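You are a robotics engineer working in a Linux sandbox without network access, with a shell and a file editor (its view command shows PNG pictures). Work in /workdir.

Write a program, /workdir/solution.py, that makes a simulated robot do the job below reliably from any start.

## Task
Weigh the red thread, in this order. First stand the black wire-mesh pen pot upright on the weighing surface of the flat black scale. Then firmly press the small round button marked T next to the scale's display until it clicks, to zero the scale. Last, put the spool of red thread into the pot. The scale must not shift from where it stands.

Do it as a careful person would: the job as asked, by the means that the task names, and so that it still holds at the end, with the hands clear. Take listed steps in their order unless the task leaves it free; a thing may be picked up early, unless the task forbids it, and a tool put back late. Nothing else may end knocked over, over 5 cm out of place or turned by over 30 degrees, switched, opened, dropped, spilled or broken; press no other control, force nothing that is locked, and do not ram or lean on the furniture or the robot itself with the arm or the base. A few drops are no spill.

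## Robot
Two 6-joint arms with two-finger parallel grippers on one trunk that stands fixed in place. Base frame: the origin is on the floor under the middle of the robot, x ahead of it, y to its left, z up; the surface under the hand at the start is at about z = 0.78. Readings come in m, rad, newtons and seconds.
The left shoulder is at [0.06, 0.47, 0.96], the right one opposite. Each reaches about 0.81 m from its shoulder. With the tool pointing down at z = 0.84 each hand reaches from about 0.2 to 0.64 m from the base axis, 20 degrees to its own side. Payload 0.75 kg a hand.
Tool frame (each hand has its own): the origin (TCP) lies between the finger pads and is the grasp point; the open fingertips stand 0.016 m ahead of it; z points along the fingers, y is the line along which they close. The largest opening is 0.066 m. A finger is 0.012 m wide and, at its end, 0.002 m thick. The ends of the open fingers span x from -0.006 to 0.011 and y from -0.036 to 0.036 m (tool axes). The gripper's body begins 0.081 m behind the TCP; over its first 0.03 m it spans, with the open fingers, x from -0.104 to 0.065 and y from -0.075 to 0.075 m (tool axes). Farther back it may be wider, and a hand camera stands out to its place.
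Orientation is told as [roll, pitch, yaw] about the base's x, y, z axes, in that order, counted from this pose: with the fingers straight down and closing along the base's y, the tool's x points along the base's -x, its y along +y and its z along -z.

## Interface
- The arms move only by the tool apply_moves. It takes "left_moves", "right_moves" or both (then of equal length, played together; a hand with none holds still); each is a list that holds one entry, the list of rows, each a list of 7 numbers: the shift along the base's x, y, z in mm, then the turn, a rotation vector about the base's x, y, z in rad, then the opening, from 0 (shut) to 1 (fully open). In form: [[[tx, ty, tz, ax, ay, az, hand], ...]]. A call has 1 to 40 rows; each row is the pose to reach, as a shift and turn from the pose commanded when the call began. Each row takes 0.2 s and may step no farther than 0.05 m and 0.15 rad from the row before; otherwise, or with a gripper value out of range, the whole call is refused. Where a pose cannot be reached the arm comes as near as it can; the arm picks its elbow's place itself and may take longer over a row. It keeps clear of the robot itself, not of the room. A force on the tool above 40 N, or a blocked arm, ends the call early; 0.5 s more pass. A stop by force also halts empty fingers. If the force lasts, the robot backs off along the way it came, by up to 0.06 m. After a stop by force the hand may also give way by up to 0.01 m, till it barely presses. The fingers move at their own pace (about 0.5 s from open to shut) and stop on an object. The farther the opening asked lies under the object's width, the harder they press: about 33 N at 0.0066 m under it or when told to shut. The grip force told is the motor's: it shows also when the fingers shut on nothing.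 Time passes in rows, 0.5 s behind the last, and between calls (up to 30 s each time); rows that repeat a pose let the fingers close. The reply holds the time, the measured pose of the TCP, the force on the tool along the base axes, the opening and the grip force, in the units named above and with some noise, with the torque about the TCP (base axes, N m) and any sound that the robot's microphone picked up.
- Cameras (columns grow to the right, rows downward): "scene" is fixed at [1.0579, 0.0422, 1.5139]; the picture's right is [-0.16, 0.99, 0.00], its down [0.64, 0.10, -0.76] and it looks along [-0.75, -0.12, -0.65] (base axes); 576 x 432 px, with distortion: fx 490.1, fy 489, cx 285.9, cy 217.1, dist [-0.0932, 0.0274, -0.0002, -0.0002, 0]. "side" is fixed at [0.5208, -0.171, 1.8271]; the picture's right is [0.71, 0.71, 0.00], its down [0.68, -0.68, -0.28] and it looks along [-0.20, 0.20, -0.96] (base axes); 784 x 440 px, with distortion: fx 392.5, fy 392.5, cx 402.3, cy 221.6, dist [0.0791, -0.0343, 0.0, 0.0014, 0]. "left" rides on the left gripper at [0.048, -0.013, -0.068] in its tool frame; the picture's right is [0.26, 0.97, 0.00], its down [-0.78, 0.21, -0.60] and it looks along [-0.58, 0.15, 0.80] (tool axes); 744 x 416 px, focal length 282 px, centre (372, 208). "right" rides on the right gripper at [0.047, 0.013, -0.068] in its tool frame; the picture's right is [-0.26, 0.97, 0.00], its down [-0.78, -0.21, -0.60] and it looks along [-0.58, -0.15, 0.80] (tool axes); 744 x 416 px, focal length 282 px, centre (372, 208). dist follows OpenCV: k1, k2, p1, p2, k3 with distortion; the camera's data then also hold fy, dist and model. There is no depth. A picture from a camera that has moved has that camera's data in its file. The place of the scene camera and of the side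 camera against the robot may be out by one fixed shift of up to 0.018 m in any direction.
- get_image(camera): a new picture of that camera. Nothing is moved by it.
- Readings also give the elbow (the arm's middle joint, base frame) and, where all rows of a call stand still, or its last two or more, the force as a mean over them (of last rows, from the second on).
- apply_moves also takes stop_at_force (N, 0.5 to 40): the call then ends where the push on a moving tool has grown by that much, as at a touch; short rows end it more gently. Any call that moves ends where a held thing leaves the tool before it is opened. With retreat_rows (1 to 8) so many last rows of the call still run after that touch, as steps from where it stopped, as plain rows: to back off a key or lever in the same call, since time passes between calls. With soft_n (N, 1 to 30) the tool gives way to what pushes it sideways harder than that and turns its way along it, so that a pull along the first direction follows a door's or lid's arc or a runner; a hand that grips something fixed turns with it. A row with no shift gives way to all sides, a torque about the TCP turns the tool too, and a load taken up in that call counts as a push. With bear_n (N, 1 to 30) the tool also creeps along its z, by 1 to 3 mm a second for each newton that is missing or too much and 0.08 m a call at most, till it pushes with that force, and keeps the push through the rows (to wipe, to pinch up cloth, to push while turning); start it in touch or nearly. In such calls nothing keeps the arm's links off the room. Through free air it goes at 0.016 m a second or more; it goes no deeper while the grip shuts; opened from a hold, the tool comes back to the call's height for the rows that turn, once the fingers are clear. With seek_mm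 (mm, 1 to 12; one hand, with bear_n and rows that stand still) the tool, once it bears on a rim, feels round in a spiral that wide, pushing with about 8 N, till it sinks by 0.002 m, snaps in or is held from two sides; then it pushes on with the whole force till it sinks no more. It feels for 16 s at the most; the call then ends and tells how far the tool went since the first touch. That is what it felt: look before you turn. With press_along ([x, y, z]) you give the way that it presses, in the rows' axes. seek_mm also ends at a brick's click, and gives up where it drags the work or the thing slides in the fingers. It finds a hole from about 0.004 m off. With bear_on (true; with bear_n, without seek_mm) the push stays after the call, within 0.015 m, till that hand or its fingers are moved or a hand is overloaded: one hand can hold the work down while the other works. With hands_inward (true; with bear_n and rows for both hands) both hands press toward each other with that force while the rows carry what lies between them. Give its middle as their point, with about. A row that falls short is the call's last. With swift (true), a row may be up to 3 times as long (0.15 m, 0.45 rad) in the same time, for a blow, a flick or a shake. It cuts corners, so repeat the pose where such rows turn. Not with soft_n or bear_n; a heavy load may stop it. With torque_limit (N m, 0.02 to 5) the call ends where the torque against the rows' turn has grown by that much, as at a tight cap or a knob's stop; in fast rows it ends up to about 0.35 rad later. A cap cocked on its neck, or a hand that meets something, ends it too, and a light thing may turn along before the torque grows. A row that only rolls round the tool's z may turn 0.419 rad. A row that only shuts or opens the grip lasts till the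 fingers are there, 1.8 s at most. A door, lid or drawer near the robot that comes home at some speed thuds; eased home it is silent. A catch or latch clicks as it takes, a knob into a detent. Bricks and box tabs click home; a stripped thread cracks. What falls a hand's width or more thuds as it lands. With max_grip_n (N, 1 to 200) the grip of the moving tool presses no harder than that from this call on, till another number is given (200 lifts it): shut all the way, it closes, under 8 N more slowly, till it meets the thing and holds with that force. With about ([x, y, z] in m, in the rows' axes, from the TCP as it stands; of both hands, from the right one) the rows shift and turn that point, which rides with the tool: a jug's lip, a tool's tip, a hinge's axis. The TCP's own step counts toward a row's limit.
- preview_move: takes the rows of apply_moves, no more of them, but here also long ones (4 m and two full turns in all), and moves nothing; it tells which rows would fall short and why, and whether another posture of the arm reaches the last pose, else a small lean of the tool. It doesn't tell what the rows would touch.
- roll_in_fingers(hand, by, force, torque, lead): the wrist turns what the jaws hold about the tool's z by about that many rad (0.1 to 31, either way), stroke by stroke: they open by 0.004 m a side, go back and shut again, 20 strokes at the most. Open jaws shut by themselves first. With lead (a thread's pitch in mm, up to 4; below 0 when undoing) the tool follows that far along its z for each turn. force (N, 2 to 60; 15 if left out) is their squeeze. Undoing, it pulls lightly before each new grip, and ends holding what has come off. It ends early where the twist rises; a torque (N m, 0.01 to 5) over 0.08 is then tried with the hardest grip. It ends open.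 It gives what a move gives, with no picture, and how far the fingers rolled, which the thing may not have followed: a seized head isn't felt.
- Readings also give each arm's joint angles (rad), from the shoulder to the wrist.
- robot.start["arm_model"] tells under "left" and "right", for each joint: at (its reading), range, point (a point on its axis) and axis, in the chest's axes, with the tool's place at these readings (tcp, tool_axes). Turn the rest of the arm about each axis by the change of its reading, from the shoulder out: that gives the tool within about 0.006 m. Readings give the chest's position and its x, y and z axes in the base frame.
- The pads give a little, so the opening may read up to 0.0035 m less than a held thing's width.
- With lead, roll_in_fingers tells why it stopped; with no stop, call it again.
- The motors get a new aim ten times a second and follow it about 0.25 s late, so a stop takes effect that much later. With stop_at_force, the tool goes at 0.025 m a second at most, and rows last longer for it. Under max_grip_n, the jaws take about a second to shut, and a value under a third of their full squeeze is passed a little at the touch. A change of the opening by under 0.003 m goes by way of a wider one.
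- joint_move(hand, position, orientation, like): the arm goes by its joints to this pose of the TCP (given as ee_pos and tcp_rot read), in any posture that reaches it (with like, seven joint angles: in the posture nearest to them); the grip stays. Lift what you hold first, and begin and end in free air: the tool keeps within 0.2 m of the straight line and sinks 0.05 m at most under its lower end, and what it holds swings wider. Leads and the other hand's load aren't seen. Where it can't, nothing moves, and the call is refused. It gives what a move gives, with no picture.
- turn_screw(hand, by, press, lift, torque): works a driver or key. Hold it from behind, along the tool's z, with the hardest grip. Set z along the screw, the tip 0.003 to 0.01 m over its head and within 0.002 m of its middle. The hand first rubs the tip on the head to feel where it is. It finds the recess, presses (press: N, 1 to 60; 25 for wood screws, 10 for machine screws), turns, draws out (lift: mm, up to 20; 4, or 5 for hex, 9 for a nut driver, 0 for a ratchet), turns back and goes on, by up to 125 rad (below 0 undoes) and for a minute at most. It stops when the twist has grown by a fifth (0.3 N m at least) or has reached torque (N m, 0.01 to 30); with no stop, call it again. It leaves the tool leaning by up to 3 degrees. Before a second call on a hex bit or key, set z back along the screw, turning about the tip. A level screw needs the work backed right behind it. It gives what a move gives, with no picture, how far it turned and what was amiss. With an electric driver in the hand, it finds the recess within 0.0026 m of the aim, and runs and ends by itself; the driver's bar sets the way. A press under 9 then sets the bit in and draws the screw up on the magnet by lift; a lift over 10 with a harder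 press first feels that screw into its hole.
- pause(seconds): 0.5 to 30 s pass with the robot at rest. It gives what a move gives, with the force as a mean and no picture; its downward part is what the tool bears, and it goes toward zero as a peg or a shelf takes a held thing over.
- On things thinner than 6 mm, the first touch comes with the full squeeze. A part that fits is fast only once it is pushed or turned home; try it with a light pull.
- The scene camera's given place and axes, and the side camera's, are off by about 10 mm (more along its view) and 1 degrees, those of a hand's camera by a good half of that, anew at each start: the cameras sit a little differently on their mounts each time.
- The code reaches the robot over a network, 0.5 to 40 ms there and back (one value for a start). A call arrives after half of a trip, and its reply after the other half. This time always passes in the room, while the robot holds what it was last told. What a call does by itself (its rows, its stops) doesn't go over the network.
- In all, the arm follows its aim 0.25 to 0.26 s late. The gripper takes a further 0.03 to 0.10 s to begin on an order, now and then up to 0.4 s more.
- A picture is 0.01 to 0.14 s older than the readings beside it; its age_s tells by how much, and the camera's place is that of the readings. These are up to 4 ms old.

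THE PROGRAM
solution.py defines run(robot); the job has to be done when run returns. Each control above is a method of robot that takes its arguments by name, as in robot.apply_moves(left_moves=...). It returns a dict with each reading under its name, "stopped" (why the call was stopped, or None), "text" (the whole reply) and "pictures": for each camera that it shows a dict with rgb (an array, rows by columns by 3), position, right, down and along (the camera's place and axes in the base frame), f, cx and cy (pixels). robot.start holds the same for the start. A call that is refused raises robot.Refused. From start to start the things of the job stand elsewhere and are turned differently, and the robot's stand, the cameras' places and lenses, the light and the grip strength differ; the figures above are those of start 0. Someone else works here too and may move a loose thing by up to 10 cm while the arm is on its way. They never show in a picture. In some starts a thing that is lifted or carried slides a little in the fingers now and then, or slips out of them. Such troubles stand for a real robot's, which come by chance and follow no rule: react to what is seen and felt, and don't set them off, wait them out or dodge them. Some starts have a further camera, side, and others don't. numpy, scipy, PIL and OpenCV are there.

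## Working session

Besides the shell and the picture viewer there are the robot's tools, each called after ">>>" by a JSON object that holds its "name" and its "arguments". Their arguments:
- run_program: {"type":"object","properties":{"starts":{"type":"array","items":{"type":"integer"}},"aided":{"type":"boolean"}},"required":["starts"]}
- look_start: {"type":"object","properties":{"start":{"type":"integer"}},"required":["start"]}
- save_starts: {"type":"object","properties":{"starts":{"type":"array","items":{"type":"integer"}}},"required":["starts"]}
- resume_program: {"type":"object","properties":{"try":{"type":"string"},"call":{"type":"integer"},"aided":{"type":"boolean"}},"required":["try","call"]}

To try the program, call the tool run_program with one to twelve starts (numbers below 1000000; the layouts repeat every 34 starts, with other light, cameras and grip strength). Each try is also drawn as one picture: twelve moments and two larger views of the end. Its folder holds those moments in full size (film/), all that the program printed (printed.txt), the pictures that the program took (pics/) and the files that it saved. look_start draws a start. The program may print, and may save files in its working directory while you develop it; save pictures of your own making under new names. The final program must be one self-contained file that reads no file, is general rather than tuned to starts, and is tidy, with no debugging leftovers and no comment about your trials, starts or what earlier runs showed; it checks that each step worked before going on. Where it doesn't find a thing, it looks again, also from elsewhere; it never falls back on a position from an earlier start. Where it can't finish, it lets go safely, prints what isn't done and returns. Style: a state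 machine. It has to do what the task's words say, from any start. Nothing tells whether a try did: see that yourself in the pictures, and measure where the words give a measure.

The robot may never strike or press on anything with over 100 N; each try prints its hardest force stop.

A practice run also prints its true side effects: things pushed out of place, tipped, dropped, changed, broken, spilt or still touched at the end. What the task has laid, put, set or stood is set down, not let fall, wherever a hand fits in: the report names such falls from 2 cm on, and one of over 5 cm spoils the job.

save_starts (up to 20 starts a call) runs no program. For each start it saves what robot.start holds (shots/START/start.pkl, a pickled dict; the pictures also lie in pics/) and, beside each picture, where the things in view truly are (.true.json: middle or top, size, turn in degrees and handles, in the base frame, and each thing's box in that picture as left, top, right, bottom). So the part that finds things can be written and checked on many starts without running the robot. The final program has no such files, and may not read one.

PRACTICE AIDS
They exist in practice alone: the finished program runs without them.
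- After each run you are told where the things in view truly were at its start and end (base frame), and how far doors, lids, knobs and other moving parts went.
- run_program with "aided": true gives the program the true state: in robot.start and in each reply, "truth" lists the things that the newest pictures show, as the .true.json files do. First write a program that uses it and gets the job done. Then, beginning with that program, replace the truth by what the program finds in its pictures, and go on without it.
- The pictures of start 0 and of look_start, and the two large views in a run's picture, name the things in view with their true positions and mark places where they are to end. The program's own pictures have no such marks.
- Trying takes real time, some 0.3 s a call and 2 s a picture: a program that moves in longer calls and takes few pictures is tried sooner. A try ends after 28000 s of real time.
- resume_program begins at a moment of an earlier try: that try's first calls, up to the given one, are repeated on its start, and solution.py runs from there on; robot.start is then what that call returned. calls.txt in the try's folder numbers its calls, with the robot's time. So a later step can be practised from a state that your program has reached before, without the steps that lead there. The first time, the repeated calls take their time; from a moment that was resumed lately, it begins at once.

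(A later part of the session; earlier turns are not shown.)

```bash
cd /workdir/dev; ls; cat build.sh; wc -l src/*; cat src/5_job.py
```

```text
build.sh
calviews.py
common.py
cv.pkl
ed.py
err.py
err2.py
exp1.py
explib.py
fault_pot.py
fault_spool.py
fing.pkl
fing.py
fr.py
fr2.py
pot.py
scal.pkl
scal.py
show.py
sol.py
src
src_007
src_010
src_015
t_all.py
t_cal.py
t_disp.py
t_findpot.py
t_grips.py
t_hand.py
t_held.py
t_hoop.py
t_hs.py
t_lying.py
t_moved.py
t_pinch.py
t_place.py
t_plan.py
t_room.py
t_root.py
t_route.py
t_scene.py
t_sheet.py
t_sp.py
t_sp2.py
t_start.py
wrap.py
#!/bin/bash
cd /workdir/dev; cat src/[0-9]*.py > sol.py
if [ "$1" = dev ]; then cat sol.py wrap.py > ../solution.py; fi
if [ "$1" = final ]; then cp sol.py ../solution.py; fi
python3 -c "import sol"
  162 src/1_geometry.py
  600 src/2_vision.py
  175 src/3_arm.py
  211 src/4_plan.py
  455 src/5_job.py
 1603 total


# --------------------------------------------------------------------- the job

STAND = "stand the pot on the scale"
ZERO = "zero the scale"
FILL = "put the red thread into the pot"


class Job:
    """Each state is a method that does one step, checks it and gives the next state."""

    MOST_VISITS, MOST_REGRIPS = 10, 3
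    GRID_STEP = 0.004

    def __init__(self, robot):
        self.robot = robot
        self.right, self.left = self.arms = Arm(robot, "right"), Arm(robot, "left")
        self.room = {name: View(Camera(picture))
                     for name, picture in robot.start["pictures"].items()
                     if name in ("scene", "side")}
        self.grid = table_grid(WORK_AREA, self.GRID_STEP)
        self.bare = np.zeros(self.grid.shape[:2], bool)
        self.scale = self.pot = self.spool = self.green = None
        self.arm, self.plan = self.right, None
        self.load = self.held = self.picked = None   # what is held, how, and where it was taken
        self.calibrated, self.regrips = set(), 0
        self.done = dict.fromkeys((STAND, ZERO, FILL), False)

    def run(self):
        state, visits = self.find_scale, Counter()
        while state and visits[state] < 2 * self.MOST_VISITS:
            visits[state] += 1
            if visits[state] > self.MOST_VISITS or visits[self.give_up]:
                state = self.give_up
            try:
                state = state()
            except (Stopped, self.robot.Refused):
                state = self.recover
        missing = [step for step, done in self.done.items() if not done]
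        if missing:
            print("Not done:", "; ".join(missing))

    # Moving about

    def travel(self, arm, goal, opening):
        """Backs off to a clear height, crosses over and comes in along the fingers."""
        def clear(pose):
            return backed_off(pose, max(CLEAR_HEIGHT - lowest_point(pose), 0.0) / -pose.R[2, 2])

        arm.bend_elbow()
        if lowest_point(arm.pose) < CLEAR_HEIGHT - 0.005:
            arm.move(clear(arm.pose), step=0.015)
        arm.opening = opening
        arm.move(clear(goal))
        if lowest_point(goal) < CLEAR_HEIGHT - 0.001:
            arm.move(goal, step=0.012)

    def park(self, arm):
        rest = Pose(np.array([0.26, -0.54 * arm.chain.sign, 1.06]), tool_axes(0.0))
        if norm(arm.pose.p - rest.p) > 0.03:
            self.travel(arm, rest, FULL_GAP)

    def take_over(self, arm):
        """Parks the other arm, and calibrates this one at its first use."""
        self.park(self.left if arm is self.right else self.right)
        self.arm = arm
        if self.scale and arm not in self.calibrated:
            self.survey_scale(arm, self.scale.p)

    def holds_load(self):
        return self.arm.gap > (0.001 if self.load == "pot" else 0.008)

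    def set_down(self, touching):
        """Lowers the load till it rests, lets go and backs off."""
        arm = self.arm
        above = min(0.006, arm.pose.p[2] - touching.p[2] - 0.003)
        arm.move(touching.shifted(above * Z), step=0.006)
        arm.feel_down(8)
        self.let_go(PINCH_OPENING if self.load == "pot" else arm.gap + 0.012)
        arm.move(backed_off(arm.pose, 0.06), step=0.008)

    def let_go(self, opening):
        """Opens the fingers, and notes where the load was last."""
        last = upright(self.arm.pose.then(self.held).p)
        self.pot, self.spool = (last, self.spool) if self.load == "pot" else (self.pot, last)
        self.load = None
        self.arm.grip(opening)

    # Looking

    def look(self, arm):
        """A view from the hand; whatever it shows of the scale improves the calibration."""
        view = arm.look()
        if self.load == "spool":
            fit = fit_held_spool(view, arm.pose, arm.pose.then(self.held))
            if fit.support > 0.6:
                self.held = arm.pose.inverse().then(fit.values)
            view.hide(spool_points(arm.pose.then(self.held)))
        if arm in self.calibrated:
            self.learn(arm, view, fit_scale(view, arm.belief[6:], (6, 4, 3, 2, 2)))
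            self.bare |= bare_table(view, self.grid)
        return view

    def learn(self, arm, view, fit):
        scale = fit.support > 0.8 and fit.seen > 0.3 and arm.learn_from_scale(view, fit)
        if scale:
            self.scale = scale
            view.camera = view.camera.moved_to(arm.pose.then(arm.mount))
        return bool(scale)

    def look_at(self, arm, point, distance, lean, spin=0):
        """A view of the point from that distance; the hand's lean and spin are in degrees."""
        plan = plan_view(arm, point, distance, lean, spin)
        if plan.cost < np.inf:
            self.travel(arm, plan.pose, FULL_GAP)
        return self.look(arm)

    def survey_scale(self, arm, place):
        """Looks at the scale from several sides; gives whether it is there."""
        self.calibrated.discard(arm)
        self.look_at(arm, place - 0.14 * arm.chain.sign * Y, 0.40, 20)
        sightings = 0
        for vantage in ((0.36, 20, 0), (0.30, 30, 25), (0.30, 10, -25), (0.34, 40, -15)):
            view = self.look_at(arm, place, *vantage)
            if self.learn(arm, view, find_scale(view, around(place, 0.16))):
                place, sightings = self.scale.p, sightings + 1
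                self.bare |= bare_table(view, self.grid)
                self.spool_in(view)
            if sightings == 3:
                break
        if sightings >= 2:
            self.calibrated.add(arm)
        return sightings >= 2

    def places_to_search(self, last_seen, detect):
        """Where it was last seen, where the room's cameras show it, then the whole table."""
        def hints(count, least_support):
            fits = [fit for view in self.room.values() for fit in detect(view)]
            fits = sorted(fits, key=lambda fit: -fit.support)[:count]
            return [fit.values.p for fit in fits if fit.support > least_support]

        yield from [last_seen.p] if last_seen else hints(1, 0.65)
        for arm in self.arms:
            self.park(arm)
        self.room = {name: View(Camera(self.robot.get_image(camera=name)["pictures"][name]))
                     for name in self.room}
        yield from hints(3, 0.3)
        yield from lattice([0.38, 0.58], [-0.5, -0.3, -0.1, 0.1, 0.3], [TABLE])

    def arm_nearest(self, point):
        """The arm in use, unless the other is much better placed."""
        return min(self.arms,
                   key=lambda arm: norm(point - arm.chain.shoulder) - 0.2 * (arm is self.arm))

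    def pot_in(self, view, area):
        """Whether the view shows the pot; notes where."""
        fit = find_pot(view, self.scale, area, 0.004, self.pot)
        if is_pot(fit):
            self.note_pot(fit.values)
        return is_pot(fit)

    def note_pot(self, pose):
        """Unless it clearly leans, the pot is taken to stand upright under its rim."""
        stands = pose.R[2, 2] > np.cos(np.radians(10))
        self.pot = upright(pose.apply(POT_HEIGHT * Z) - POT_HEIGHT * Z) if stands else pose
        off_middle = abs(self.scale.local(self.pot.p) - PAN)[:2]
        margin = -0.002 if self.done[STAND] else 0.003
        self.done[STAND] = bool(stands and np.all(off_middle < PAN_HALF - POT_RADIUS - margin))

    def spool_in(self, view):
        """Whether the view shows the red spool; notes both spools, where they fit well."""
        red, green = (find_spools(view, channel, self.scale) for channel in (RED, GREEN))
        self.spool, self.green = (fits[0].values if fits and fits[0].support > 0.55 else known
                                  for fits, known in ((red, self.spool), (green, self.green)))
        return any(self.spool and norm(fit.values.p - self.spool.p) < 0.01 for fit in red)

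    def pot_obstacle(self):
        return Obstacle(self.pot.p, POT_RADIUS, self.pot.p[2] + POT_HEIGHT)

    # Routes

    def pan_goals(self, arm):
        """The pan's middle, or a little nearer to an arm that would have to stretch."""
        pan = self.scale.apply(PAN)
        ways = [unit(at_height(each.chain.shoulder, SCALE_TOP) - pan) for each in (arm, self.right)]
        places = pan + 0.009 * np.array([0 * Z, *ways, unit(sum(ways))])
        too_far = np.maximum(norm(places - self.right.chain.shoulder) - 0.6, 0)
        return list(zip(places, 50 * norm(places - pan) + 100 * too_far))

    def handover_places(self):
        """Bare places on the table, those first that both arms reach best."""
        room = cv2.distanceTransform(np.uint8(self.bare), cv2.DIST_L2, 3) * self.GRID_STEP
        places = [at_height(point, TABLE) for point in self.grid[room > POT_RADIUS + 0.015]]
        places = [place for place in places
                  if place[0] > self.scale.p[0] - 0.14 and norm(place - self.pot.p) > 0.03]
        return sorted(places, key=lambda p: max(norm(p - arm.chain.shoulder) for arm in self.arms))

    def plan_route(self):
        """The pot's next carry: to the pan, or to a place where the other arm takes over."""
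        plans = [plan_carry(arm, self.pot, self.pan_goals(arm)) for arm in self.arms]
        for place in self.handover_places()[:1]:
            for first, second in (self.arms, self.arms[::-1]):
                leg = plan_carry(first, self.pot, [(place, 0.0)])
                rest = plan_carry(second, upright(place), self.pan_goals(second))
                plans.append(leg._replace(cost=leg.cost + rest.cost + 8))
        return cheapest(plans)

    def pot_at(self, place, axes):
        """The hand's pose that has the held pot's foot at the place, with no point of it lower."""
        hand = turned(axes)
        pot = hand.then(self.held)
        return hand.shifted(place - at_height(pot.p, pot_points(pot)[:, 2].min()))

    def plan_fetch(self, arms):
        """How to take the spool, with an arm that can also put it into the pot."""
        obstacles = [self.pot_obstacle(), *spool_obstacles(self.green),
                     *scale_obstacles(self.scale)]
        plans = []
        for arm in arms:
            plan = plan_spool_grasp(arm, self.spool, obstacles)
            if plan.cost < np.inf:
                held = plan.pose.inverse().then(self.spool)
                rest = plan_insertion(arm, self.pot.p, held, plan.width - 0.003)
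                plans.append(plan._replace(cost=plan.cost + rest.cost + 10 * (arm is not self.arm)))
        return cheapest(plans)

    def next_step(self, filled):
        """A pot that must be stood anew is also zeroed anew, unless the thread is already in it."""
        if not self.done[STAND]:
            self.done[ZERO] &= filled
            return self.approach_pot
        if not self.done[ZERO]:
            return self.zero_scale
        return self.check_result if filled else self.find_spool

    # States

    def find_scale(self):
        def detect(view):
            fit = find_scale(view)
            return [fit._replace(values=sighted_scale(fit.values))]

        self.take_over(self.right)
        for place in self.places_to_search(None, detect):
            if self.survey_scale(self.right, at_height(place, SCALE_TOP)):
                return self.find_pot
        return self.give_up

    def find_pot(self):
        def detect(view):
            return [find_pot(view, self.scale)]

        for place in self.places_to_search(self.pot, detect):
            self.take_over(self.arm_nearest(place))
            for vantage in ((0.28, 25, 0), (0.34, 10, 25), (0.26, 40, -25)):
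                view = self.look_at(self.arm, at_height(place, TABLE + 0.06), *vantage)
                if self.pot_in(view, around(place, 0.18)):
                    return self.next_step(filled=shows_red_in(view, self.pot))
        self.done[STAND] = False
        return self.give_up

    def approach_pot(self):
        self.plan, before = self.plan_route(), self.pot
        if self.plan.cost == np.inf:
            return self.give_up
        self.take_over(self.plan.arm)
        self.travel(self.arm, backed_off(self.plan.pose, 0.075), PINCH_OPENING)
        if not self.pot_in(self.look(self.arm), around(before.p, 0.15)):
            return self.find_pot
        return self.approach_pot if norm(self.pot.p - before.p) > 0.02 else self.grasp_pot

    def grasp_pot(self):
        arm = self.arm
        for distance in (0.045, 0.0):
            arm.reach(backed_off(pinch_pose(arm, self.pot, self.plan.axes), distance))
            view = self.look(arm)
            fit = fit_pot(view, self.pot, [0.003] * 3 + [0.03] * 2, (10, 6, 4, 3, 3), self.scale)
            if fit.support < 0.4:
                return self.find_pot
            self.note_pot(fit.values)
        arm.grip(0.0)
        self.load, self.picked, self.held = "pot", arm.pose, arm.pose.inverse().then(self.pot)
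        return self.carry_pot if self.holds_load() else self.recover

    def carry_pot(self):
        """Low and in short legs; where the pot has slid far, it is stood down for a new grip."""
        arm, goal = self.arm, self.plan.goal
        start = arm.pose.then(self.held).p
        first, self.pot = Pose(arm.pose.p, self.pot.R.T @ arm.pose.R), upright(start)
        last = plan_pinch(arm, upright(goal), round(np.degrees(lean_of(self.plan.axes)))).pose
        for stop in pot_stops(start, goal, self.scale, spool_obstacles(self.spool, self.green)):
            share = norm(stop[:2] - start[:2]) / (norm(goal[:2] - start[:2]) + 1e-6)
            arm.move(self.pot_at(stop, first.toward(last, share).R), step=0.015)
            if not self.holds_load():
                return self.recover
            fit = fit_held_pot(self.look(arm), arm.pose, arm.pose.then(self.held), self.scale)
            if fit.support > 0.4:
                self.held = arm.pose.inverse().then(fit.values)
            depth = POT_HEIGHT - self.held.inverse().p[2]
            insecure = fit.support <= 0.4 or depth < LEAST_PINCH_DEPTH
            if insecure and share < 0.99 and self.regrips < self.MOST_REGRIPS:
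                self.regrips += 1
                foot = arm.pose.then(self.held).p
                self.plan = self.plan._replace(goal=at_height(foot, floor_under(foot, self.scale)))
                break
        return self.stand_pot

    def stand_pot(self):
        self.set_down(self.pot_at(self.plan.goal, self.arm.pose.R))
        return self.find_pot

    def zero_scale(self):
        obstacles = [self.pot_obstacle(), *spool_obstacles(self.spool, self.green)]
        plan = cheapest(plan_press(arm, self.scale.apply(BUTTON), obstacles) for arm in self.arms)
        if plan.cost == np.inf:
            return self.give_up
        arm, on_scale = plan.arm, self.scale.inverse().then(plan.pose)
        self.take_over(arm)
        self.travel(arm, backed_off(self.scale.then(on_scale), 0.05), FULL_GAP)
        self.look(arm)
        arm.grip(0.0)
        arm.reach(self.scale.then(on_scale).shifted(0.018 * Z))
        self.look(arm)
        arm.reach(self.scale.then(on_scale).shifted(0.008 * Z), step=0.005)
        arm.clicked = False
        arm.feel_down(6)
        for _ in range(3):
            arm.push_down()
            if arm.clicked:
                break
        arm.move(self.scale.then(on_scale).shifted(0.025 * Z), step=0.008)
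        zero = shows_zero(self.look(arm), self.scale)
        if zero is None:
            zero = shows_zero(self.look_at(arm, self.scale.apply(DISPLAY), 0.22, 10), self.scale)
        self.done[ZERO] = arm.clicked and zero is not False
        return self.find_spool if self.done[ZERO] else self.find_pot

    def find_spool(self):
        def detect(view):
            return find_spools(view, RED, self.scale)

        for place in self.places_to_search(self.spool, detect):
            self.take_over(self.arm_nearest(place))
            for vantage in ((0.28, 25, 0), (0.34, 10, -25)):
                if self.spool_in(self.look_at(self.arm, at_height(place, TABLE), *vantage)):
                    in_pot = norm((self.spool.p - self.pot.p)[:2]) < POT_RADIUS
                    return self.check_result if in_pot else self.approach_spool
        return self.give_up

    def approach_spool(self):
        self.plan, before = self.plan_fetch(self.arms), self.spool
        if self.plan.cost == np.inf:
            return self.give_up
        self.take_over(self.plan.arm)
        self.travel(self.arm, backed_off(self.plan.pose, 0.06), self.plan.width + SPOOL_ROOM)
        if not self.spool_in(self.look(self.arm)):
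            return self.find_spool
        plan = self.plan_fetch([self.arm])
        if plan.width != self.plan.width or norm(self.spool.p - before.p) > 0.012:
            return self.approach_spool
        self.plan = plan
        return self.grasp_spool

    def grasp_spool(self):
        arm, grasp = self.arm, self.plan.pose
        for distance in (0.028, 0.0):
            arm.reach(backed_off(grasp, distance), within=0.0025, step=0.006)
            before = self.spool
            missing = not self.spool_in(self.look(arm)) and distance > 0
            if missing or norm(self.spool.p - before.p) > 0.007:
                return self.find_spool
            grasp = grasp.shifted(self.spool.p - before.p)
        arm.grip(0.0)
        held = arm.pose.inverse().then(self.spool)
        self.load, self.picked, self.held = "spool", arm.pose, Pose(held.p * [1, 0, 1], held.R)
        return self.carry_spool if self.holds_load() else self.recover

    def carry_spool(self):
        """Up and toward the pot; looks past the spool whether the pot still stands on the scale."""
        arm = self.arm
        arm.move(arm.pose.at_height(SPOOL_CARRY_HEIGHT), step=0.015)
        aside = arm.chain.sign * np.cross(unit(at_height(self.pot.p - arm.chain.shoulder, 0)), Z)
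        for offset, lean in ((0.08, 25), (0.09, 40), (-0.08, 25)):
            plan = plan_view(arm, self.pot.p + 0.06 * Z + offset * aside, 0.24, lean)
            if plan.cost < np.inf:
                arm.move(plan.pose.at_height(max(plan.pose.p[2], SPOOL_CARRY_HEIGHT)), step=0.015)
            if not self.holds_load():
                return self.recover
            if self.pot_in(self.look(arm), around(self.pot.p, 0.12)):
                return self.put_spool_in if self.done[STAND] else self.put_back
        return self.put_back

    def put_spool_in(self):
        arm, foot = self.arm, at_height(self.pot.p, SCALE_TOP)
        plan = plan_insertion(arm, foot, self.held, arm.gap)
        if plan.cost < np.inf:
            arm.move(plan.pose.at_height(SPOOL_CARRY_HEIGHT), step=0.015)
            self.look(arm)
            if not self.holds_load():
                return self.recover
            plan = plan_insertion(arm, foot, self.held, arm.gap)
        if plan.cost == np.inf:
            return self.put_back
        over = plan.pose.at_height(SPOOL_CARRY_HEIGHT)
        arm.move(over, step=0.015)
        arm.reach(plan.pose.shifted(0.02 * Z))
        arm.feel_down(5)
        self.let_go(plan.width)
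        arm.move(over, step=0.008)
        return self.check_result

    def check_result(self):
        """From two sides, the pot must show on the pan with the red thread in it."""
        sightings = 0
        for vantage in ((0.24, 15, 0), (0.24, 30, -35), (0.26, 15, 35), (0.24, 40, 0)):
            view = self.look_at(self.arm, self.pot.p + 0.04 * Z, *vantage)
            if self.pot_in(view, around(self.pot.p, 0.06)) and self.done[STAND]:
                sightings += shows_red_in(view, self.pot)
            if sightings == 2:
                self.done[FILL] = True
                return self.finish
        return self.find_spool if self.done[STAND] else self.find_pot

    def put_back(self):
        """Sets the load down where it was taken from."""
        arm = self.arm
        clear = self.picked.p[2] + 0.05 if self.load == "pot" else SPOOL_CARRY_HEIGHT
        height = max(arm.pose.p[2], clear)
        arm.move(arm.pose.at_height(height), self.picked.at_height(height), step=0.015)
        self.set_down(self.picked.shifted(0.01 * Z))
        return self.find_pot

    def recover(self):
        """After a stop or a miss: goes on if the load is in the fingers, else looks for it."""
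        self.arm.grip(self.arm.opening)
        if self.load and self.holds_load():
            return self.carry_pot if self.load == "pot" else self.carry_spool
        if self.load:
            self.let_go(PINCH_OPENING if self.load == "pot" else SPOOL_ROOM)
        return self.find_pot if self.calibrated else self.find_scale

    def give_up(self):
        if self.load and self.holds_load():
            self.put_back()
        return self.finish()

    def finish(self):
        for arm in self.arms:
            self.park(arm)
        return None


def run(robot):
    Job(robot).run()
```

```bash
cd /workdir/dev; cat wrap.py; cat src/1_geometry.py src/3_arm.py
```

```text
# ===================== DEV WRAPPER =====================
import pickle as _pk, time as _tm, traceback as _tb
_LOG, _TXT, _T, _J = [], [], {}, []
def _say(*a): _TXT.append(' '.join(str(x) for x in a))
def _mm(v): return np.round(1000 * np.asarray(v), 1).tolist()
def _truth(r):
    for t in r.get('truth') or []:
        k = t['name']
        if k == 'thread spool':
            k = 'green' if (t.get('yaw') == -90 and 'green' not in _T) or ('green' in _T and norm(np.array(t['centre']) - _T['green']['centre']) < .012) else 'red'
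        _T[k] = t
def _tr():
    return ' '.join('%s%s/t%s' % (k[:3], _mm(_T[k]['centre']), _T[k].get('tilt')) for k in ('pen pot', 'red') if k in _T)
class _Robot:
    def __init__(s, r): s._r = r; s.start = r.start; s.Refused = r.Refused; s.n = 0; _truth(r.start)
    def __getattr__(s, k):
        def f(**kw):
            r = getattr(s._r, k)(**kw); s.n += 1; _truth(r)
            if k == 'apply_moves':
                h = 'left' if 'left_moves' in kw else 'right'; rows = kw[h + '_moves'][0]
                extra = {q: r[q] for q in r if not q.startswith(('left', 'right', 'chest')) and q not in ('clock', 'text', 'truth', 'pictures', 'stops so far') and not q.startswith('stopped in') and r[q]}
                _say('  #%d %s n%d d%s g%.2f' % (s.n, h[0], len(rows), np.round(rows[-1][:3], 1).tolist(), rows[-1][6]), {q: v for q, v in kw.items() if 'moves' not in q} or '', 'F', r.get(h + '_mean force', r[h + '_ft_force']), 'gap', r[h + '_finger_gap'], extra or '')
            elif k == 'joint_move': _say('  #%d joint_move' % s.n)
            elif k == 'get_image' and kw['camera'] in ('scene', 'side'):
                _LOG.append(dict(n=s.n, cam=kw['camera'], pic=r['pictures'][kw['camera']], state=_J[-1] if _J else ''))
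            return r
        return f
def _hook(owner, name, after):
    old = owner[name] if isinstance(owner, dict) else getattr(owner, name)
    def new(*a, **k):
        r = old(*a, **k); after(r, *a, **k); return r
    new.__name__ = name
    if isinstance(owner, dict): owner[name] = new
    else: setattr(owner, name, new)
def _looked(v, arm):
    _LOG.append(dict(n=arm.robot.n, cam=arm.name, pic=v.camera.picture, pose=tuple(v.camera.pose), grip=tuple(arm.pose), mount=tuple(arm.mount), gap=arm.gap, truth=dict(_T), state=_J[-1] if _J else ''))
    _say('  look', len(_LOG) - 1, '#%d' % arm.robot.n, _tr())
_hook(Arm, 'look', _looked)
_hook(Arm, 'play', lambda r, arm, *a, **k: _TXT.append(_TXT.pop() + ' at %s' % _mm(arm.pose.p)))
_hook(Arm, 'move', lambda r, arm, *g, **k: _TXT.append(_TXT.pop() + ' err %s w%.3f' % (_mm(arm.pose.p - g[-1].p), norm(arm.chain.wrist(arm.pose)))))
_hook(Arm, 'learn_from_scale', lambda r, arm, v, f: _say('   scale %.2f/%.2f' % (f.support, f.seen), r and _mm(r.p[:2]), np.round(np.degrees(arm.belief[[0, 1, 2, 3, 4, 5, 8]]), 1).tolist(), 'mount %.2f' % arm.mount_support))
_depth = [0]
def _fit_hook(name):
    old = globals()[name]
    def new(*a, **k):
        _depth[0] += 1
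        try: r = old(*a, **k)
        finally: _depth[0] -= 1
        if not _depth[0]:
            for f in (r if isinstance(r, list) else [r]):
                if f is None: _say('  ', name, None); continue
                v = f.values
                _say('  ', name, a[1] if name == 'find_spools' else '', (_mm(v.p), 'tilt %.1f' % np.degrees(np.arccos(np.clip(v.R[2, 2], -1, 1)))) if isinstance(v, Pose) else np.round(v, 3).tolist(), '%.2f/%.2f' % (f.support, f.seen))
                if _LOG and isinstance(v, Pose): _LOG[-1].setdefault('fits', []).append((name, tuple(v), tuple(a[0].camera.pose)))
        return r
    globals()[name] = new
for _n in ('find_pot', 'fit_pot', 'find_spools', 'find_scale', 'fit_held_pot', 'fit_held_spool', 'find_lying_pot'):
    if _n in globals(): _fit_hook(_n)
for _n in ('shows_zero', 'shows_red_in'): _hook(globals(), _n, lambda r, *a, _n=_n: _say('  ', _n, r))
_hook(Job, 'plan_route', lambda r, job: _say('   route', r.arm and r.arm.name, '%.1f' % r.cost, r.pose and round(np.degrees(lean_of(r.axes))), r.pose and _mm(r.goal)))
def _state_hook(name):
    old = getattr(Job, name)
    def new(self):
        _J.append(name); _say('==', name, '#%d' % self.robot.n, 'cpu %.0f' % _tm.process_time(), _tr()); return old(self)
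    new.__name__ = name
    setattr(Job, name, new)
import inspect as _in
_names = list(vars(Job))
for _n in _names[_names.index('find_scale'):]:
    if _in.isfunction(vars(Job)[_n]) and len(_in.signature(vars(Job)[_n]).parameters) == 1: _state_hook(_n)
_run = run
def run(robot):
    try: _run(_Robot(robot))
    except Exception: _say(_tb.format_exc()); print(_tb.format_exc()[-500:])
    finally:
        open('trace.txt', 'w').write('\n'.join(_TXT) + '\n'); _pk.dump(_LOG, open('log.pkl', 'wb'))
        print(' '.join(''.join(w[:2] for w in j.split('_')) if '_' in j else j for j in _J))
"""Weigh the red thread: pot onto the scale, tare, spool into the pot.

Known shapes are fitted to the edges in the pictures.  Each hand camera is
calibrated on its own fingers, and each arm on the scale.  A state machine
(class Job) does the steps and checks each one before it goes on.
"""
from collections import Counter, namedtuple

import cv2
import numpy as np
from scipy.ndimage import map_coordinates
from scipy.spatial.transform import Rotation

# Lengths are in metres, angles in radians.
TABLE = 0.78
WORK_AREA = ((0.17, 0.78), (-0.76, 0.62))
STORAGE_LINE = 0.64   # tall things may be kept on the table beyond this x

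# The scale in its own frame: origin in the middle of its top, display toward -y.
SCALE_TOP = TABLE + 0.018
SCALE_HALF, SCALE_CORNER = np.array([0.085, 0.110]), 0.0197
SCALE_BEVEL, SCALE_PLATE = 0.0025, 0.0044
DISPLAY, DISPLAY_HALF = np.array([0.0, -0.0862, 0.0]), np.array([0.031, 0.0125])
ZERO_WIDTH = 0.035   # the display's text is no wider than this with one digit
BUTTON = np.array([0.055, -0.086, 0.003])
PAN, PAN_HALF = np.array([0.0, 0.018, 0.0]), np.array([0.073, 0.070])

POT_RADIUS, POT_BORE, POT_HEIGHT, POT_FLOOR = 0.040, 0.036, 0.098, 0.003
POT_RIM = (0.0393, 0.0947, 0.0017, 0.0036)   # a hoop: radius, height, half width, half height
POT_FOOT = (0.0390, 0.0050, 0.0009, 0.0047)

SPOOL_RADIUS, SPOOL_HALF = 0.014, 0.0215
THREAD_RADIUS, THREAD_HALF = 0.0124, 0.0154
RED, GREEN = 0, 1   # colour channels
THREAD_COLOUR = {RED: 0.27, GREEN: 0.12}   # the least excess of that channel over the others

# The grip frame has the tool's axes and its origin between the ends of the fingers.
UPPER_ARM, FOREARM, WRIST_TO_TCP = np.array([0.06, 0.0, 0.30]), 0.30, 0.1997
TCP_TO_TIP = np.array([0.005, 0.0, 0.0135])
MOVING_JOINTS = [0, 1, 3, 4, 5, 6]
FULL_GAP = 0.066
TIP_HALF_WIDTH, TIP_THICKNESS = 0.0049, 0.0021
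FINGER_FRONT, FINGER_BACK, FINGER_INNER, FINGER_OUTER = 0.353, 0.210, 0.098, 0.414  # slopes
FINGER_ROOT = ((-0.030, -0.070), (0.013, -0.055), (0.020, -0.056), (0.025, -0.063),
               (0.025, -0.072), (0.017, -0.085))   # its profile in x and z

CLEAR_HEIGHT = SCALE_TOP + POT_HEIGHT + 0.035   # an empty hand travels above this
SPOOL_CARRY_HEIGHT = CLEAR_HEIGHT + 0.02
POT_LIFT, POT_LIFT_OVER_THINGS = 0.020, 0.030
PINCH_DEPTH, LEAST_PINCH_DEPTH, PINCH_OPENING = 0.030, 0.013, 0.036
SPOOL_GRIP_DEPTH = 0.021
SPOOL_ROOM, SPOOL_RELEASE = 0.022, 0.006   # the fingers open so much wider to take it and to let go

X, Y, Z = np.eye(3)
TOOL_DOWN = np.diag([-1.0, 1.0, -1.0])


# ------------------------------------------------------------------ geometry

def norm(v):
    return np.linalg.norm(v, axis=-1)


def unit(v):
    return v / (norm(v)[..., None] + 1e-12)


def dot(a, b):
    return np.sum(a * b, axis=-1)


def turn(vector):
    return cv2.Rodrigues(np.asarray(vector, float))[0]


def turn_between(start, end):
    return Rotation.from_matrix(end @ start.T).as_rotvec()


def at_height(point, z):
    return np.array([point[0], point[1], z])


def heading_of(vector):
    return float(np.arctan2(vector[1], vector[0]))


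def tool_axes(heading, lean=0.0):
    """The tool pointing down, its fingers leaning ahead along the heading."""
    return turn(heading * Z) @ turn(-lean * Y) @ TOOL_DOWN


class Pose(namedtuple("Pose", "p R")):
    def apply(self, points):
        return self.p + points @ self.R.T

    def local(self, points):
        return (points - self.p) @ self.R

    def then(self, other):
        return Pose(self.apply(other.p), self.R @ other.R)

    def inverse(self):
        return Pose(-self.p @ self.R, self.R.T)

    def shifted(self, shift):
        return Pose(self.p + shift, self.R)

    def at_height(self, z):
        return Pose(at_height(self.p, z), self.R)

    def nudged(self, step):
        return Pose(self.p + step[:3], turn(step[3:]) @ self.R)

    def toward(self, other, share):
        return self.nudged(share * np.r_[other.p - self.p, turn_between(self.R, other.R)])


def upright(point):
    return Pose(np.asarray(point, float), np.eye(3))


def turned(axes):
    return Pose(np.zeros(3), axes)


class Chain:
    """Kinematics of one arm, from its six joints to the grip frame."""

    def __init__(self, name, start):
        self.sign = 1.0 if name == "right" else -1.0
        self.shoulder = start["chest position"] + np.array(start["arm_model"][name]["point"][1])
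        self.limits = np.array(start["arm_model"][name]["range"])[MOVING_JOINTS]
        self.axes = np.array([self.sign * Z, Y, Y, self.sign * Z, Y, self.sign * Z])
        self.links = np.array([0 * Z, UPPER_ARM, FOREARM * Z, 0 * Z, 0 * Z,
                               WRIST_TO_TCP * Z + TCP_TO_TIP])

    def forward(self, joints):
        p, R = self.shoulder, np.eye(3)
        for angle, axis, link in zip(joints, self.axes, self.links):
            R = R @ turn(angle * axis)
            p = p + R @ link
        return Pose(p, R)

    def wrist(self, pose):
        return pose.apply(-self.links[-1]) - self.shoulder

    def inverse(self, pose):
        wrist = self.wrist(pose)
        upper, crank = norm(UPPER_ARM), np.arctan2(UPPER_ARM[0], UPPER_ARM[2])
        cosine = (wrist @ wrist - upper ** 2 - FOREARM ** 2) / (2 * upper * FOREARM)
        bend = np.arccos(np.clip(cosine, -1.0, 0.995))
        rise = (np.arctan2(norm(wrist[:2]), wrist[2])
                - np.arctan2(FOREARM * np.sin(bend), upper + FOREARM * np.cos(bend)))
        waist = heading_of(wrist)
        M = (turn(waist * Z) @ turn((rise + bend) * Y)).T @ pose.R
        return np.array([self.sign * waist, rise - crank, bend + crank,
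                         self.sign * np.arctan2(M[1, 2], M[0, 2]),
                         np.arccos(np.clip(M[2, 2], -1.0, 1.0)),
                         self.sign * np.arctan2(M[2, 1], -M[2, 0])])




# -------------------------------------------------------------------- the arms

class Stopped(Exception):
    """A move didn't get to its end."""


def refined(mean, covariance, misfit, noise):
    """One update of an iterated Kalman filter; also gives how surprising the news was."""
    values = mean
    for _ in range(3):
        residual = misfit(values)
        slopes = np.array([(misfit(values + 1e-5 * step) - residual) / 1e-5
                           for step in np.eye(len(mean))]).T
        news = -residual - slopes @ (mean - values)
        inverse = np.linalg.inv(slopes @ covariance @ slopes.T + noise)
        gain = covariance @ slopes.T @ inverse
        values = mean + gain @ news
    return values, covariance - gain @ slopes @ covariance, news @ inverse @ news


class Arm:
    """An arm with its hand camera.  All poses are true poses of the grip frame."""

    def __init__(self, robot, name):
        self.robot, self.name = robot, name
        self.chain = Chain(name, robot.start)
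        self.take_readings(robot.start)
        self.opening, self.clicked = FULL_GAP, False
        self.slack = np.full(6, 0.5)
        camera = Camera(robot.start["pictures"][name])
        self.told_mount = self.mount = self.chain.forward(self.joints).inverse().then(camera.pose)
        self.finger_views, self.mount_support = [View(camera)], 0.0
        self.belief, self.covariance = self.first_belief()

    def take_readings(self, reply):
        self.reply = reply
        self.joints = np.array(reply[self.name + "_joint angles"])[MOVING_JOINTS]
        self.gap = reply[self.name + "_finger_gap"]

    @property
    def pose(self):
        return self.chain.forward(self.joints + self.belief[:6])

    # Calibration: the belief holds the errors of the six joint readings and the scale's place.

    def first_belief(self):
        """The joints' errors may be some degrees, but together they shift the fingers little."""
        def shift(values):
            return self.chain.forward(self.joints + values[:6]).p - as_read

        as_read = self.chain.forward(self.joints).p
        covariance = spread(np.radians([1.5, 1.2, 1.8, 3.5, 2.0, 3.5]), 1.0, 1.0, 3.0)
        return refined(np.zeros(9), covariance, shift, spread([0.007] * 3))[:2]

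    def learn_mount(self, camera):
        if self.gap > FULL_GAP - 0.002 and (self.mount_support < 0.9 or len(self.finger_views) < 3):
            self.finger_views.append(View(camera))
            mount, support = fit_mount(self.finger_views, self.told_mount, self.gap)
            if support > 0.7:
                self.mount, self.mount_support = mount, support

    def learn_from_scale(self, view, fit):
        """Takes in a sighting of the scale; gives the scale's pose as now believed."""
        seen_from = view.camera.pose

        def misfit(values):
            camera = self.chain.forward(self.joints + values[:6]).then(self.mount)
            camera = camera.nudged(values[9:])
            scale = seen_from.then(camera.inverse()).then(scale_pose(values[6:]))
            seen = sighted_scale(fit.values)
            return np.r_[scale.p - seen.p, turn_between(seen.R, scale.R)]

        for moved in (self.covariance[6, 6] > 0.1, True):
            mean, covariance = np.r_[self.belief, np.zeros(6)], np.zeros((15, 15))
            covariance[:9, :9] = self.covariance
            covariance[9:, 9:] = spread([0.0010] * 3, [0.004] * 3)
            if moved:
                mean[6:9] = fit.values[[0, 1, 5]]
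                covariance[6:9], covariance[:, 6:9] = 0, 0
                covariance[6:9, 6:9] = spread(0.05, 0.05, 0.3)
            mean, covariance, surprise = refined(mean, covariance, misfit, 9 * fit.covariance)
            if surprise < 30:
                self.belief, self.covariance = mean[:9], covariance[:9, :9]
                return scale_pose(self.belief[6:])
        return None

    def look(self):
        camera = Camera(self.robot.get_image(camera=self.name)["pictures"][self.name])
        self.learn_mount(camera)
        view = View(camera.moved_to(self.pose.then(self.mount)))
        for corners in finger_parts(self.gap):
            view.hide(self.pose.apply(corners))
        return view

    # Motion: a joint trails its command by its load and its friction.  The slack tells where it
    # stands in that band: 0 after turning down, 1 after turning up.

    def lag(self, joints, slack):
        pose = self.chain.forward(joints)
        elbow = (turn(joints[1] * Y) @ UPPER_ARM)[0]
        wrist = norm(self.chain.wrist(pose)[:2])
        tool = norm((pose.p - self.chain.shoulder)[:2]) - wrist
        load = elbow + 0.7 * (wrist - elbow) + 0.2 * tool
        down = np.array([-3, -6 - 103 * load, -12, -2.5, -4 - 55 * tool, -3.5])
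        up = np.array([3, 3 - 22 * load, 3, 2.5, 2.5 - 25 * tool, 3.5])
        return (down + slack * (up - down)) / 1000

    def command(self, joints, slack):
        pose = self.chain.forward(joints + self.lag(joints, slack))
        return Pose(pose.apply(-TCP_TO_TIP), pose.R)

    def play(self, commands):
        """Sends commanded TCP poses as rows; the first pose is the one that is in force."""
        rows = [[*(1000 * (pose.p - commands[0].p)), *turn_between(commands[0].R, pose.R),
                 self.opening / FULL_GAP] for pose in commands[1:] + commands[-1:] * 2]
        reply = self.robot.apply_moves(**{self.name + "_moves": [np.array(rows).tolist()]})
        self.take_readings(reply)
        self.clicked |= "click" in reply.get("heard", "")
        if reply["stopped"]:
            self.slack = np.full(6, 0.5)
            raise Stopped(reply["stopped"])

    def move(self, *goals, step=0.025):
        """Goes straight from goal to goal."""
        path = list(path_through([self.pose, *goals], step, 0.085))
        for first in range(0, len(path), 24):
            joints, commands = self.joints, [self.command(self.joints, self.slack)]
            for pose in path[first:first + 24]:
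                previous, joints = joints, self.chain.inverse(pose) - self.belief[:6]
                self.slack = np.clip(self.slack + (joints - previous) / 0.004, 0, 1)
                commands.append(self.command(joints, self.slack))
            self.play([commands[0], *path_through(commands, 0.048, 0.14)][:39])
        if norm(self.pose.p - goals[-1].p) > 0.03:
            raise Stopped("the hand fell short")

    def bend_elbow(self):
        """A straight elbow doesn't follow straight moves inward, so it is bent by the joints."""
        if self.joints[2] < 0.45:
            inward = -0.12 * unit(at_height(self.chain.wrist(self.pose), 0.0))
            joints = self.chain.inverse(self.pose.shifted(inward + 0.02 * Z)) - self.belief[:6]
            goal = self.command(joints, self.slack)
            self.take_readings(self.robot.joint_move(
                hand=self.name, position=goal.p.tolist(), like=np.insert(joints, 2, 0.0).tolist(),
                orientation=Rotation.from_matrix(goal.R @ TOOL_DOWN).as_euler("xyz").tolist()))

    def reach(self, goal, within=0.003, step=0.008):
        """Moves to the goal and corrects what is left over, unless something is in the way."""
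        for _ in range(3):
            self.move(goal, step=step)
            if norm(self.pose.p - goal.p) < within:
                return
            if norm(self.pose.p - goal.p) > 0.009:
                raise Stopped("the hand is held back")

    def push_down(self):
        """One short step down; gives whether something held the hand back."""
        start = self.pose
        self.play([start, start.shifted(-0.002 * Z), start.shifted(-0.004 * Z)])
        return start.p[2] - self.pose.p[2] < 0.0014

    def feel_down(self, steps):
        return any(self.push_down() for _ in range(steps))

    def grip(self, opening):
        self.opening = opening
        self.play([self.pose] * 4)


def path_through(poses, step, angle):
    for start, goal in zip(poses, poses[1:]):
        steps = max(norm(goal.p - start.p) / step, norm(turn_between(start.R, goal.R)) / angle)
        count = max(int(np.ceil(steps)), 1)
        yield from (start.toward(goal, (k + 1) / count) for k in range(count))
```

```bash
cd /workdir/dev; cat src/4_plan.py; ls ../shots | head -50 | tr '\n' ' '; for s in ../shots/*; do [ -f $s/pics/000_side.png ] || echo -n "$s "; done
```

```text
# -------------------------------------------------------------------- planning

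Obstacle = namedtuple("Obstacle", "centre radius top")
Plan = namedtuple("Plan", "cost arm pose goal axes width", defaults=(None,) * 5)

HAND_BODY = np.array([[x, y, -0.0945] for x in np.linspace(-0.109, 0.060, 8)
                      for y in np.linspace(-0.075, 0.075, 7)]
                     + [[x, y, -0.072] for x in (0.04, 0.065) for y in (-0.03, 0.0, 0.03)])


def hand_points(gap):
    return np.vstack([finger_corners(gap, side, back) for side in (1, -1)
                      for back in np.arange(0, 0.08, 0.002)] + [HAND_BODY])


def spool_points(pose, margin=0.0):
    end = (SPOOL_RADIUS + margin) * circle(16) + (SPOOL_HALF + margin) * Z
    return pose.apply(np.vstack([end, -end]))


def pot_points(pose):
    return pose.apply(np.vstack([POT_RADIUS * circle(24) + z * Z for z in (0.0, POT_HEIGHT)]))


def spool_obstacles(*spools):
    return [Obstacle(spool.p, SPOOL_RADIUS if spool.R[2, 2] > 0.5 else 1.2 * SPOOL_HALF,
                     spool_points(spool)[:, 2].max()) for spool in spools if spool]


def scale_obstacles(scale):
    """The scale's border as a row of discs."""
    centres = scale.apply((SCALE_RIM.points - SCALE_CORNER * SCALE_RIM.normals)[::3])
    return [Obstacle(centre, SCALE_CORNER, SCALE_TOP) for centre in centres]


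def lowest_point(pose):
    return min(pose.p[2], pose.apply(HAND_BODY)[:, 2].min())


def clearance(points, obstacles):
    return min((np.maximum(norm(points[:, :2] - centre[:2]) - radius, points[:, 2] - top).min()
                for centre, radius, top in obstacles), default=1.0)


def penalty(value, harmless, limit):
    """0 on the harmless side, growing to 1 at the limit, without end beyond it."""
    share = max((value - harmless) / (limit - harmless), 0.0)
    return share ** 2 if share <= 1 else np.inf


def strain(arm, pose):
    """How awkward the pose is for the arm."""
    wrist, joints = arm.chain.wrist(pose), arm.chain.inverse(pose)
    room = np.minimum(joints - arm.chain.limits[:, 0], arm.chain.limits[:, 1] - joints).min()
    return (6 * penalty(norm(wrist), 0.48, 0.58) + 4 * penalty(norm(wrist[:2]), 0.25, 0.10)
            + 4 * penalty(joints[4], 0.7, 0.2) + 2 * penalty(room, 0.4, 0.1)
            + 0.3 * joints[3] ** 2 + 0.3 * joints[5] ** 2)


def overhang(pose):
    """The cost of the hand's body reaching in among the things at the back of the table."""
    return (max(pose.apply(HAND_BODY)[:, 0].max() - STORAGE_LINE, 0.0) / 0.015) ** 2


def stances(arm, point, leans, spins=range(-90, 91, 15)):
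    """Axes of the tool at a point: leaning by so many degrees, spun from the arm's own heading."""
    heading = heading_of(point - arm.chain.shoulder)
    return [tool_axes(heading + np.radians(spin), np.radians(lean))
            for lean in leans for spin in spins]


def lean_of(axes):
    return float(np.arctan2(-axes[2, 0], -axes[2, 2]))


def backed_off(pose, distance):
    return pose.shifted(-distance * pose.R[:, 2])


def cheapest(plans):
    return min(plans, key=lambda plan: plan.cost, default=Plan(np.inf))


def plan_view(arm, point, distance, lean, spin=0):
    """A pose from which the hand camera has the point between the fingers."""
    sight = unit(0.0135 * X - arm.mount.p)
    wanted = stances(arm, point, [lean], [spin])[0]
    plans = []
    for axes in stances(arm, point, range(-20, 56, 5), range(-60, 61, 15)):
        pose = Pose(point - axes @ (arm.mount.p + distance * sight), axes)
        pose = pose.shifted(max(CLEAR_HEIGHT - lowest_point(pose), 0.0) * Z)
        cost = strain(arm, pose) + overhang(pose) + 6 * norm(turn_between(wanted, axes)) ** 2
        plans.append(Plan(cost, arm, pose))
    return cheapest(plans)


def pinch_pose(arm, pot, axes):
    """The fingers on the pot's wall, on the side from which their camera sees into the pot.

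    The axes are the tool's in the pot's frame.  Leaning fingers go less deep and farther round,
    so that the inner one fits the curved wall.
    """
    lean = lean_of(axes)
    depth = np.clip(0.0135 / max(np.tan(lean), 0.1), 0.020, PINCH_DEPTH)
    ahead = (0.3 + 0.6 * lean) * depth * np.tan(lean)
    aside = arm.chain.sign * np.sqrt(((POT_RADIUS + POT_BORE) / 2) ** 2 - ahead ** 2)
    across = axes[:, 1]
    tips = (POT_HEIGHT - depth) * Z + aside * across + ahead * np.cross(across, Z)
    return pot.then(Pose(tips, axes))


def plan_pinch(arm, pot, lean):
    plans = []
    for axes in stances(arm, pot.p, [lean], range(-50, 51, 10)):
        pose = pinch_pose(arm, pot, axes)
        plans.append(Plan(strain(arm, pose.shifted(0.025 * Z)), arm, pose, axes=axes))
    return cheapest(plans)


def plan_carry(arm, pot, goals):
    """Where to pinch the pot, and where to stand it: goals are (place, cost)."""
    plans = []
    for lean in range(5, 46, 5):
        pick = plan_pinch(arm, pot, lean)
        for place, cost in goals:
            cost += pick.cost + plan_pinch(arm, upright(place), lean).cost
            cost += 10 * penalty(lean, 15, 45)
            plans.append(pick._replace(cost=cost, goal=place))
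    return cheapest(plans)


def pot_stops(start, goal, scale, obstacles):
    """Where the carried pot halts, and how high: only over places where it could be stood."""
    way = np.linspace(start, goal, int(norm(goal[:2] - start[:2]) / 0.01) + 2)
    heights = np.full(len(way), TABLE + POT_LIFT)
    heights[beyond_scale(scale, way) < POT_RADIUS + 0.015] = SCALE_TOP + POT_LIFT_OVER_THINGS
    for centre, radius, top in obstacles:
        near = norm(way[:, :2] - centre[:2]) < POT_RADIUS + radius + 0.015
        heights[near] = top + POT_LIFT_OVER_THINGS
    over_things = heights > TABLE + POT_LIFT
    halts = [0]
    for k in range(1, len(way) - 1):
        if not over_things[k] and (over_things[k - 1] or over_things[k + 1] or k - halts[-1] > 8):
            halts.append(k)
    stops = []
    for first, last in zip(halts, halts[1:] + [len(way) - 1]):
        height = heights[first:last + 1].max()
        if not stops or stops[-1][2] != height:
            stops.append(at_height(way[first], height))
        stops.append(at_height(way[last], height))
    return stops


def plan_press(arm, button, obstacles):
    """The shut fingers with their lowest corner on the button."""
    hand, plans = hand_points(0.0), []
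    for axes in stances(arm, button, range(0, 41, 5)):
        lean = lean_of(axes)
        pose = Pose(button - axes[:, 0] * TIP_HALF_WIDTH * min(lean / 0.25, 0.8), axes)
        room = clearance(pose.apply(hand), obstacles)
        cost = strain(arm, pose) + 8 * penalty(room, 0.04, 0.005) + 4 * lean ** 2
        plans.append(Plan(cost, arm, pose))
    return cheapest(plans)


def spool_grasps(arm, spool):
    """Pose, width and cost: at the top of a standing spool; across a lying one, or on its ends."""
    if spool.R[2, 2] > 0.5:
        for axes in stances(arm, spool.p, range(5, 46, 5)):
            pose = Pose(spool.p + (SPOOL_HALF - SPOOL_GRIP_DEPTH) * Z, axes)
            yield pose, 2 * SPOOL_RADIUS, 10 * (lean_of(axes) - 0.25) ** 2
        return
    for along in (spool.R[:, 2], -spool.R[:, 2]):
        for lean in np.radians(np.arange(-20, 41, 5)):
            across = Pose(spool.p - 0.006 * along - 0.004 * Z, tool_axes(heading_of(along), lean))
            yield across, 2 * SPOOL_RADIUS, 10 * (lean - 0.4) ** 2
            endwise = Pose(spool.p - 0.005 * Z, tool_axes(heading_of(np.cross(along, Z)), lean))
            yield endwise, 2 * SPOOL_HALF, 15 + 10 * (lean - 0.2) ** 2


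def plan_spool_grasp(arm, spool, obstacles):
    hands = {width: hand_points(width + SPOOL_ROOM) for width in (2 * SPOOL_RADIUS, 2 * SPOOL_HALF)}
    plans = []
    for pose, width, cost in spool_grasps(arm, spool):
        cost += strain(arm, pose) + overhang(pose)
        if cost < np.inf and lowest_point(pose) > pose.p[2] - 0.001:
            points = np.vstack([backed_off(pose, back).apply(hands[width])
                                for back in (0.0, 0.025, 0.05)])
            cost += 8 * penalty(clearance(points, obstacles), 0.03, 0.002)
            plans.append(Plan(cost, arm, pose, width=width))
    return cheapest(plans)


def plan_insertion(arm, foot, held, gap):
    """The pose that takes the spool (held: its pose in the grip frame) deepest into the pot."""
    opening = max(gap, 2 * THREAD_RADIUS) + SPOOL_RELEASE
    hand, plans = hand_points(opening), []
    for axes in stances(arm, foot, range(0, 41, 4), range(-30, 31, 15)):
        spool = spool_points(held, 0.004) @ axes.T
        points = np.vstack([hand @ axes.T, spool])
        for depth in np.arange(0.06, 0.0, -0.001):
            centre, radius = cv2.minEnclosingCircle(np.float32(points[points[:, 2] < depth, :2]))
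            if radius < POT_BORE - 0.002:
                pose = Pose(foot + np.r_[np.negative(centre), POT_HEIGHT - depth], axes)
                fall = POT_HEIGHT - POT_FLOOR - depth + spool[:, 2].min()
                cost = strain(arm, pose.shifted(0.02 * Z)) + fall / 0.002
                plans.append(Plan(cost, arm, pose, width=opening))
                break
    return cheapest(plans)
0 1 10 11 12 13 14 15 16 17 18 19 2 20 21 22 23 24 25 26 27 28 29 3 30 31 32 33 34 35 36 37 38 39 4 5 6 7 8 9 
```

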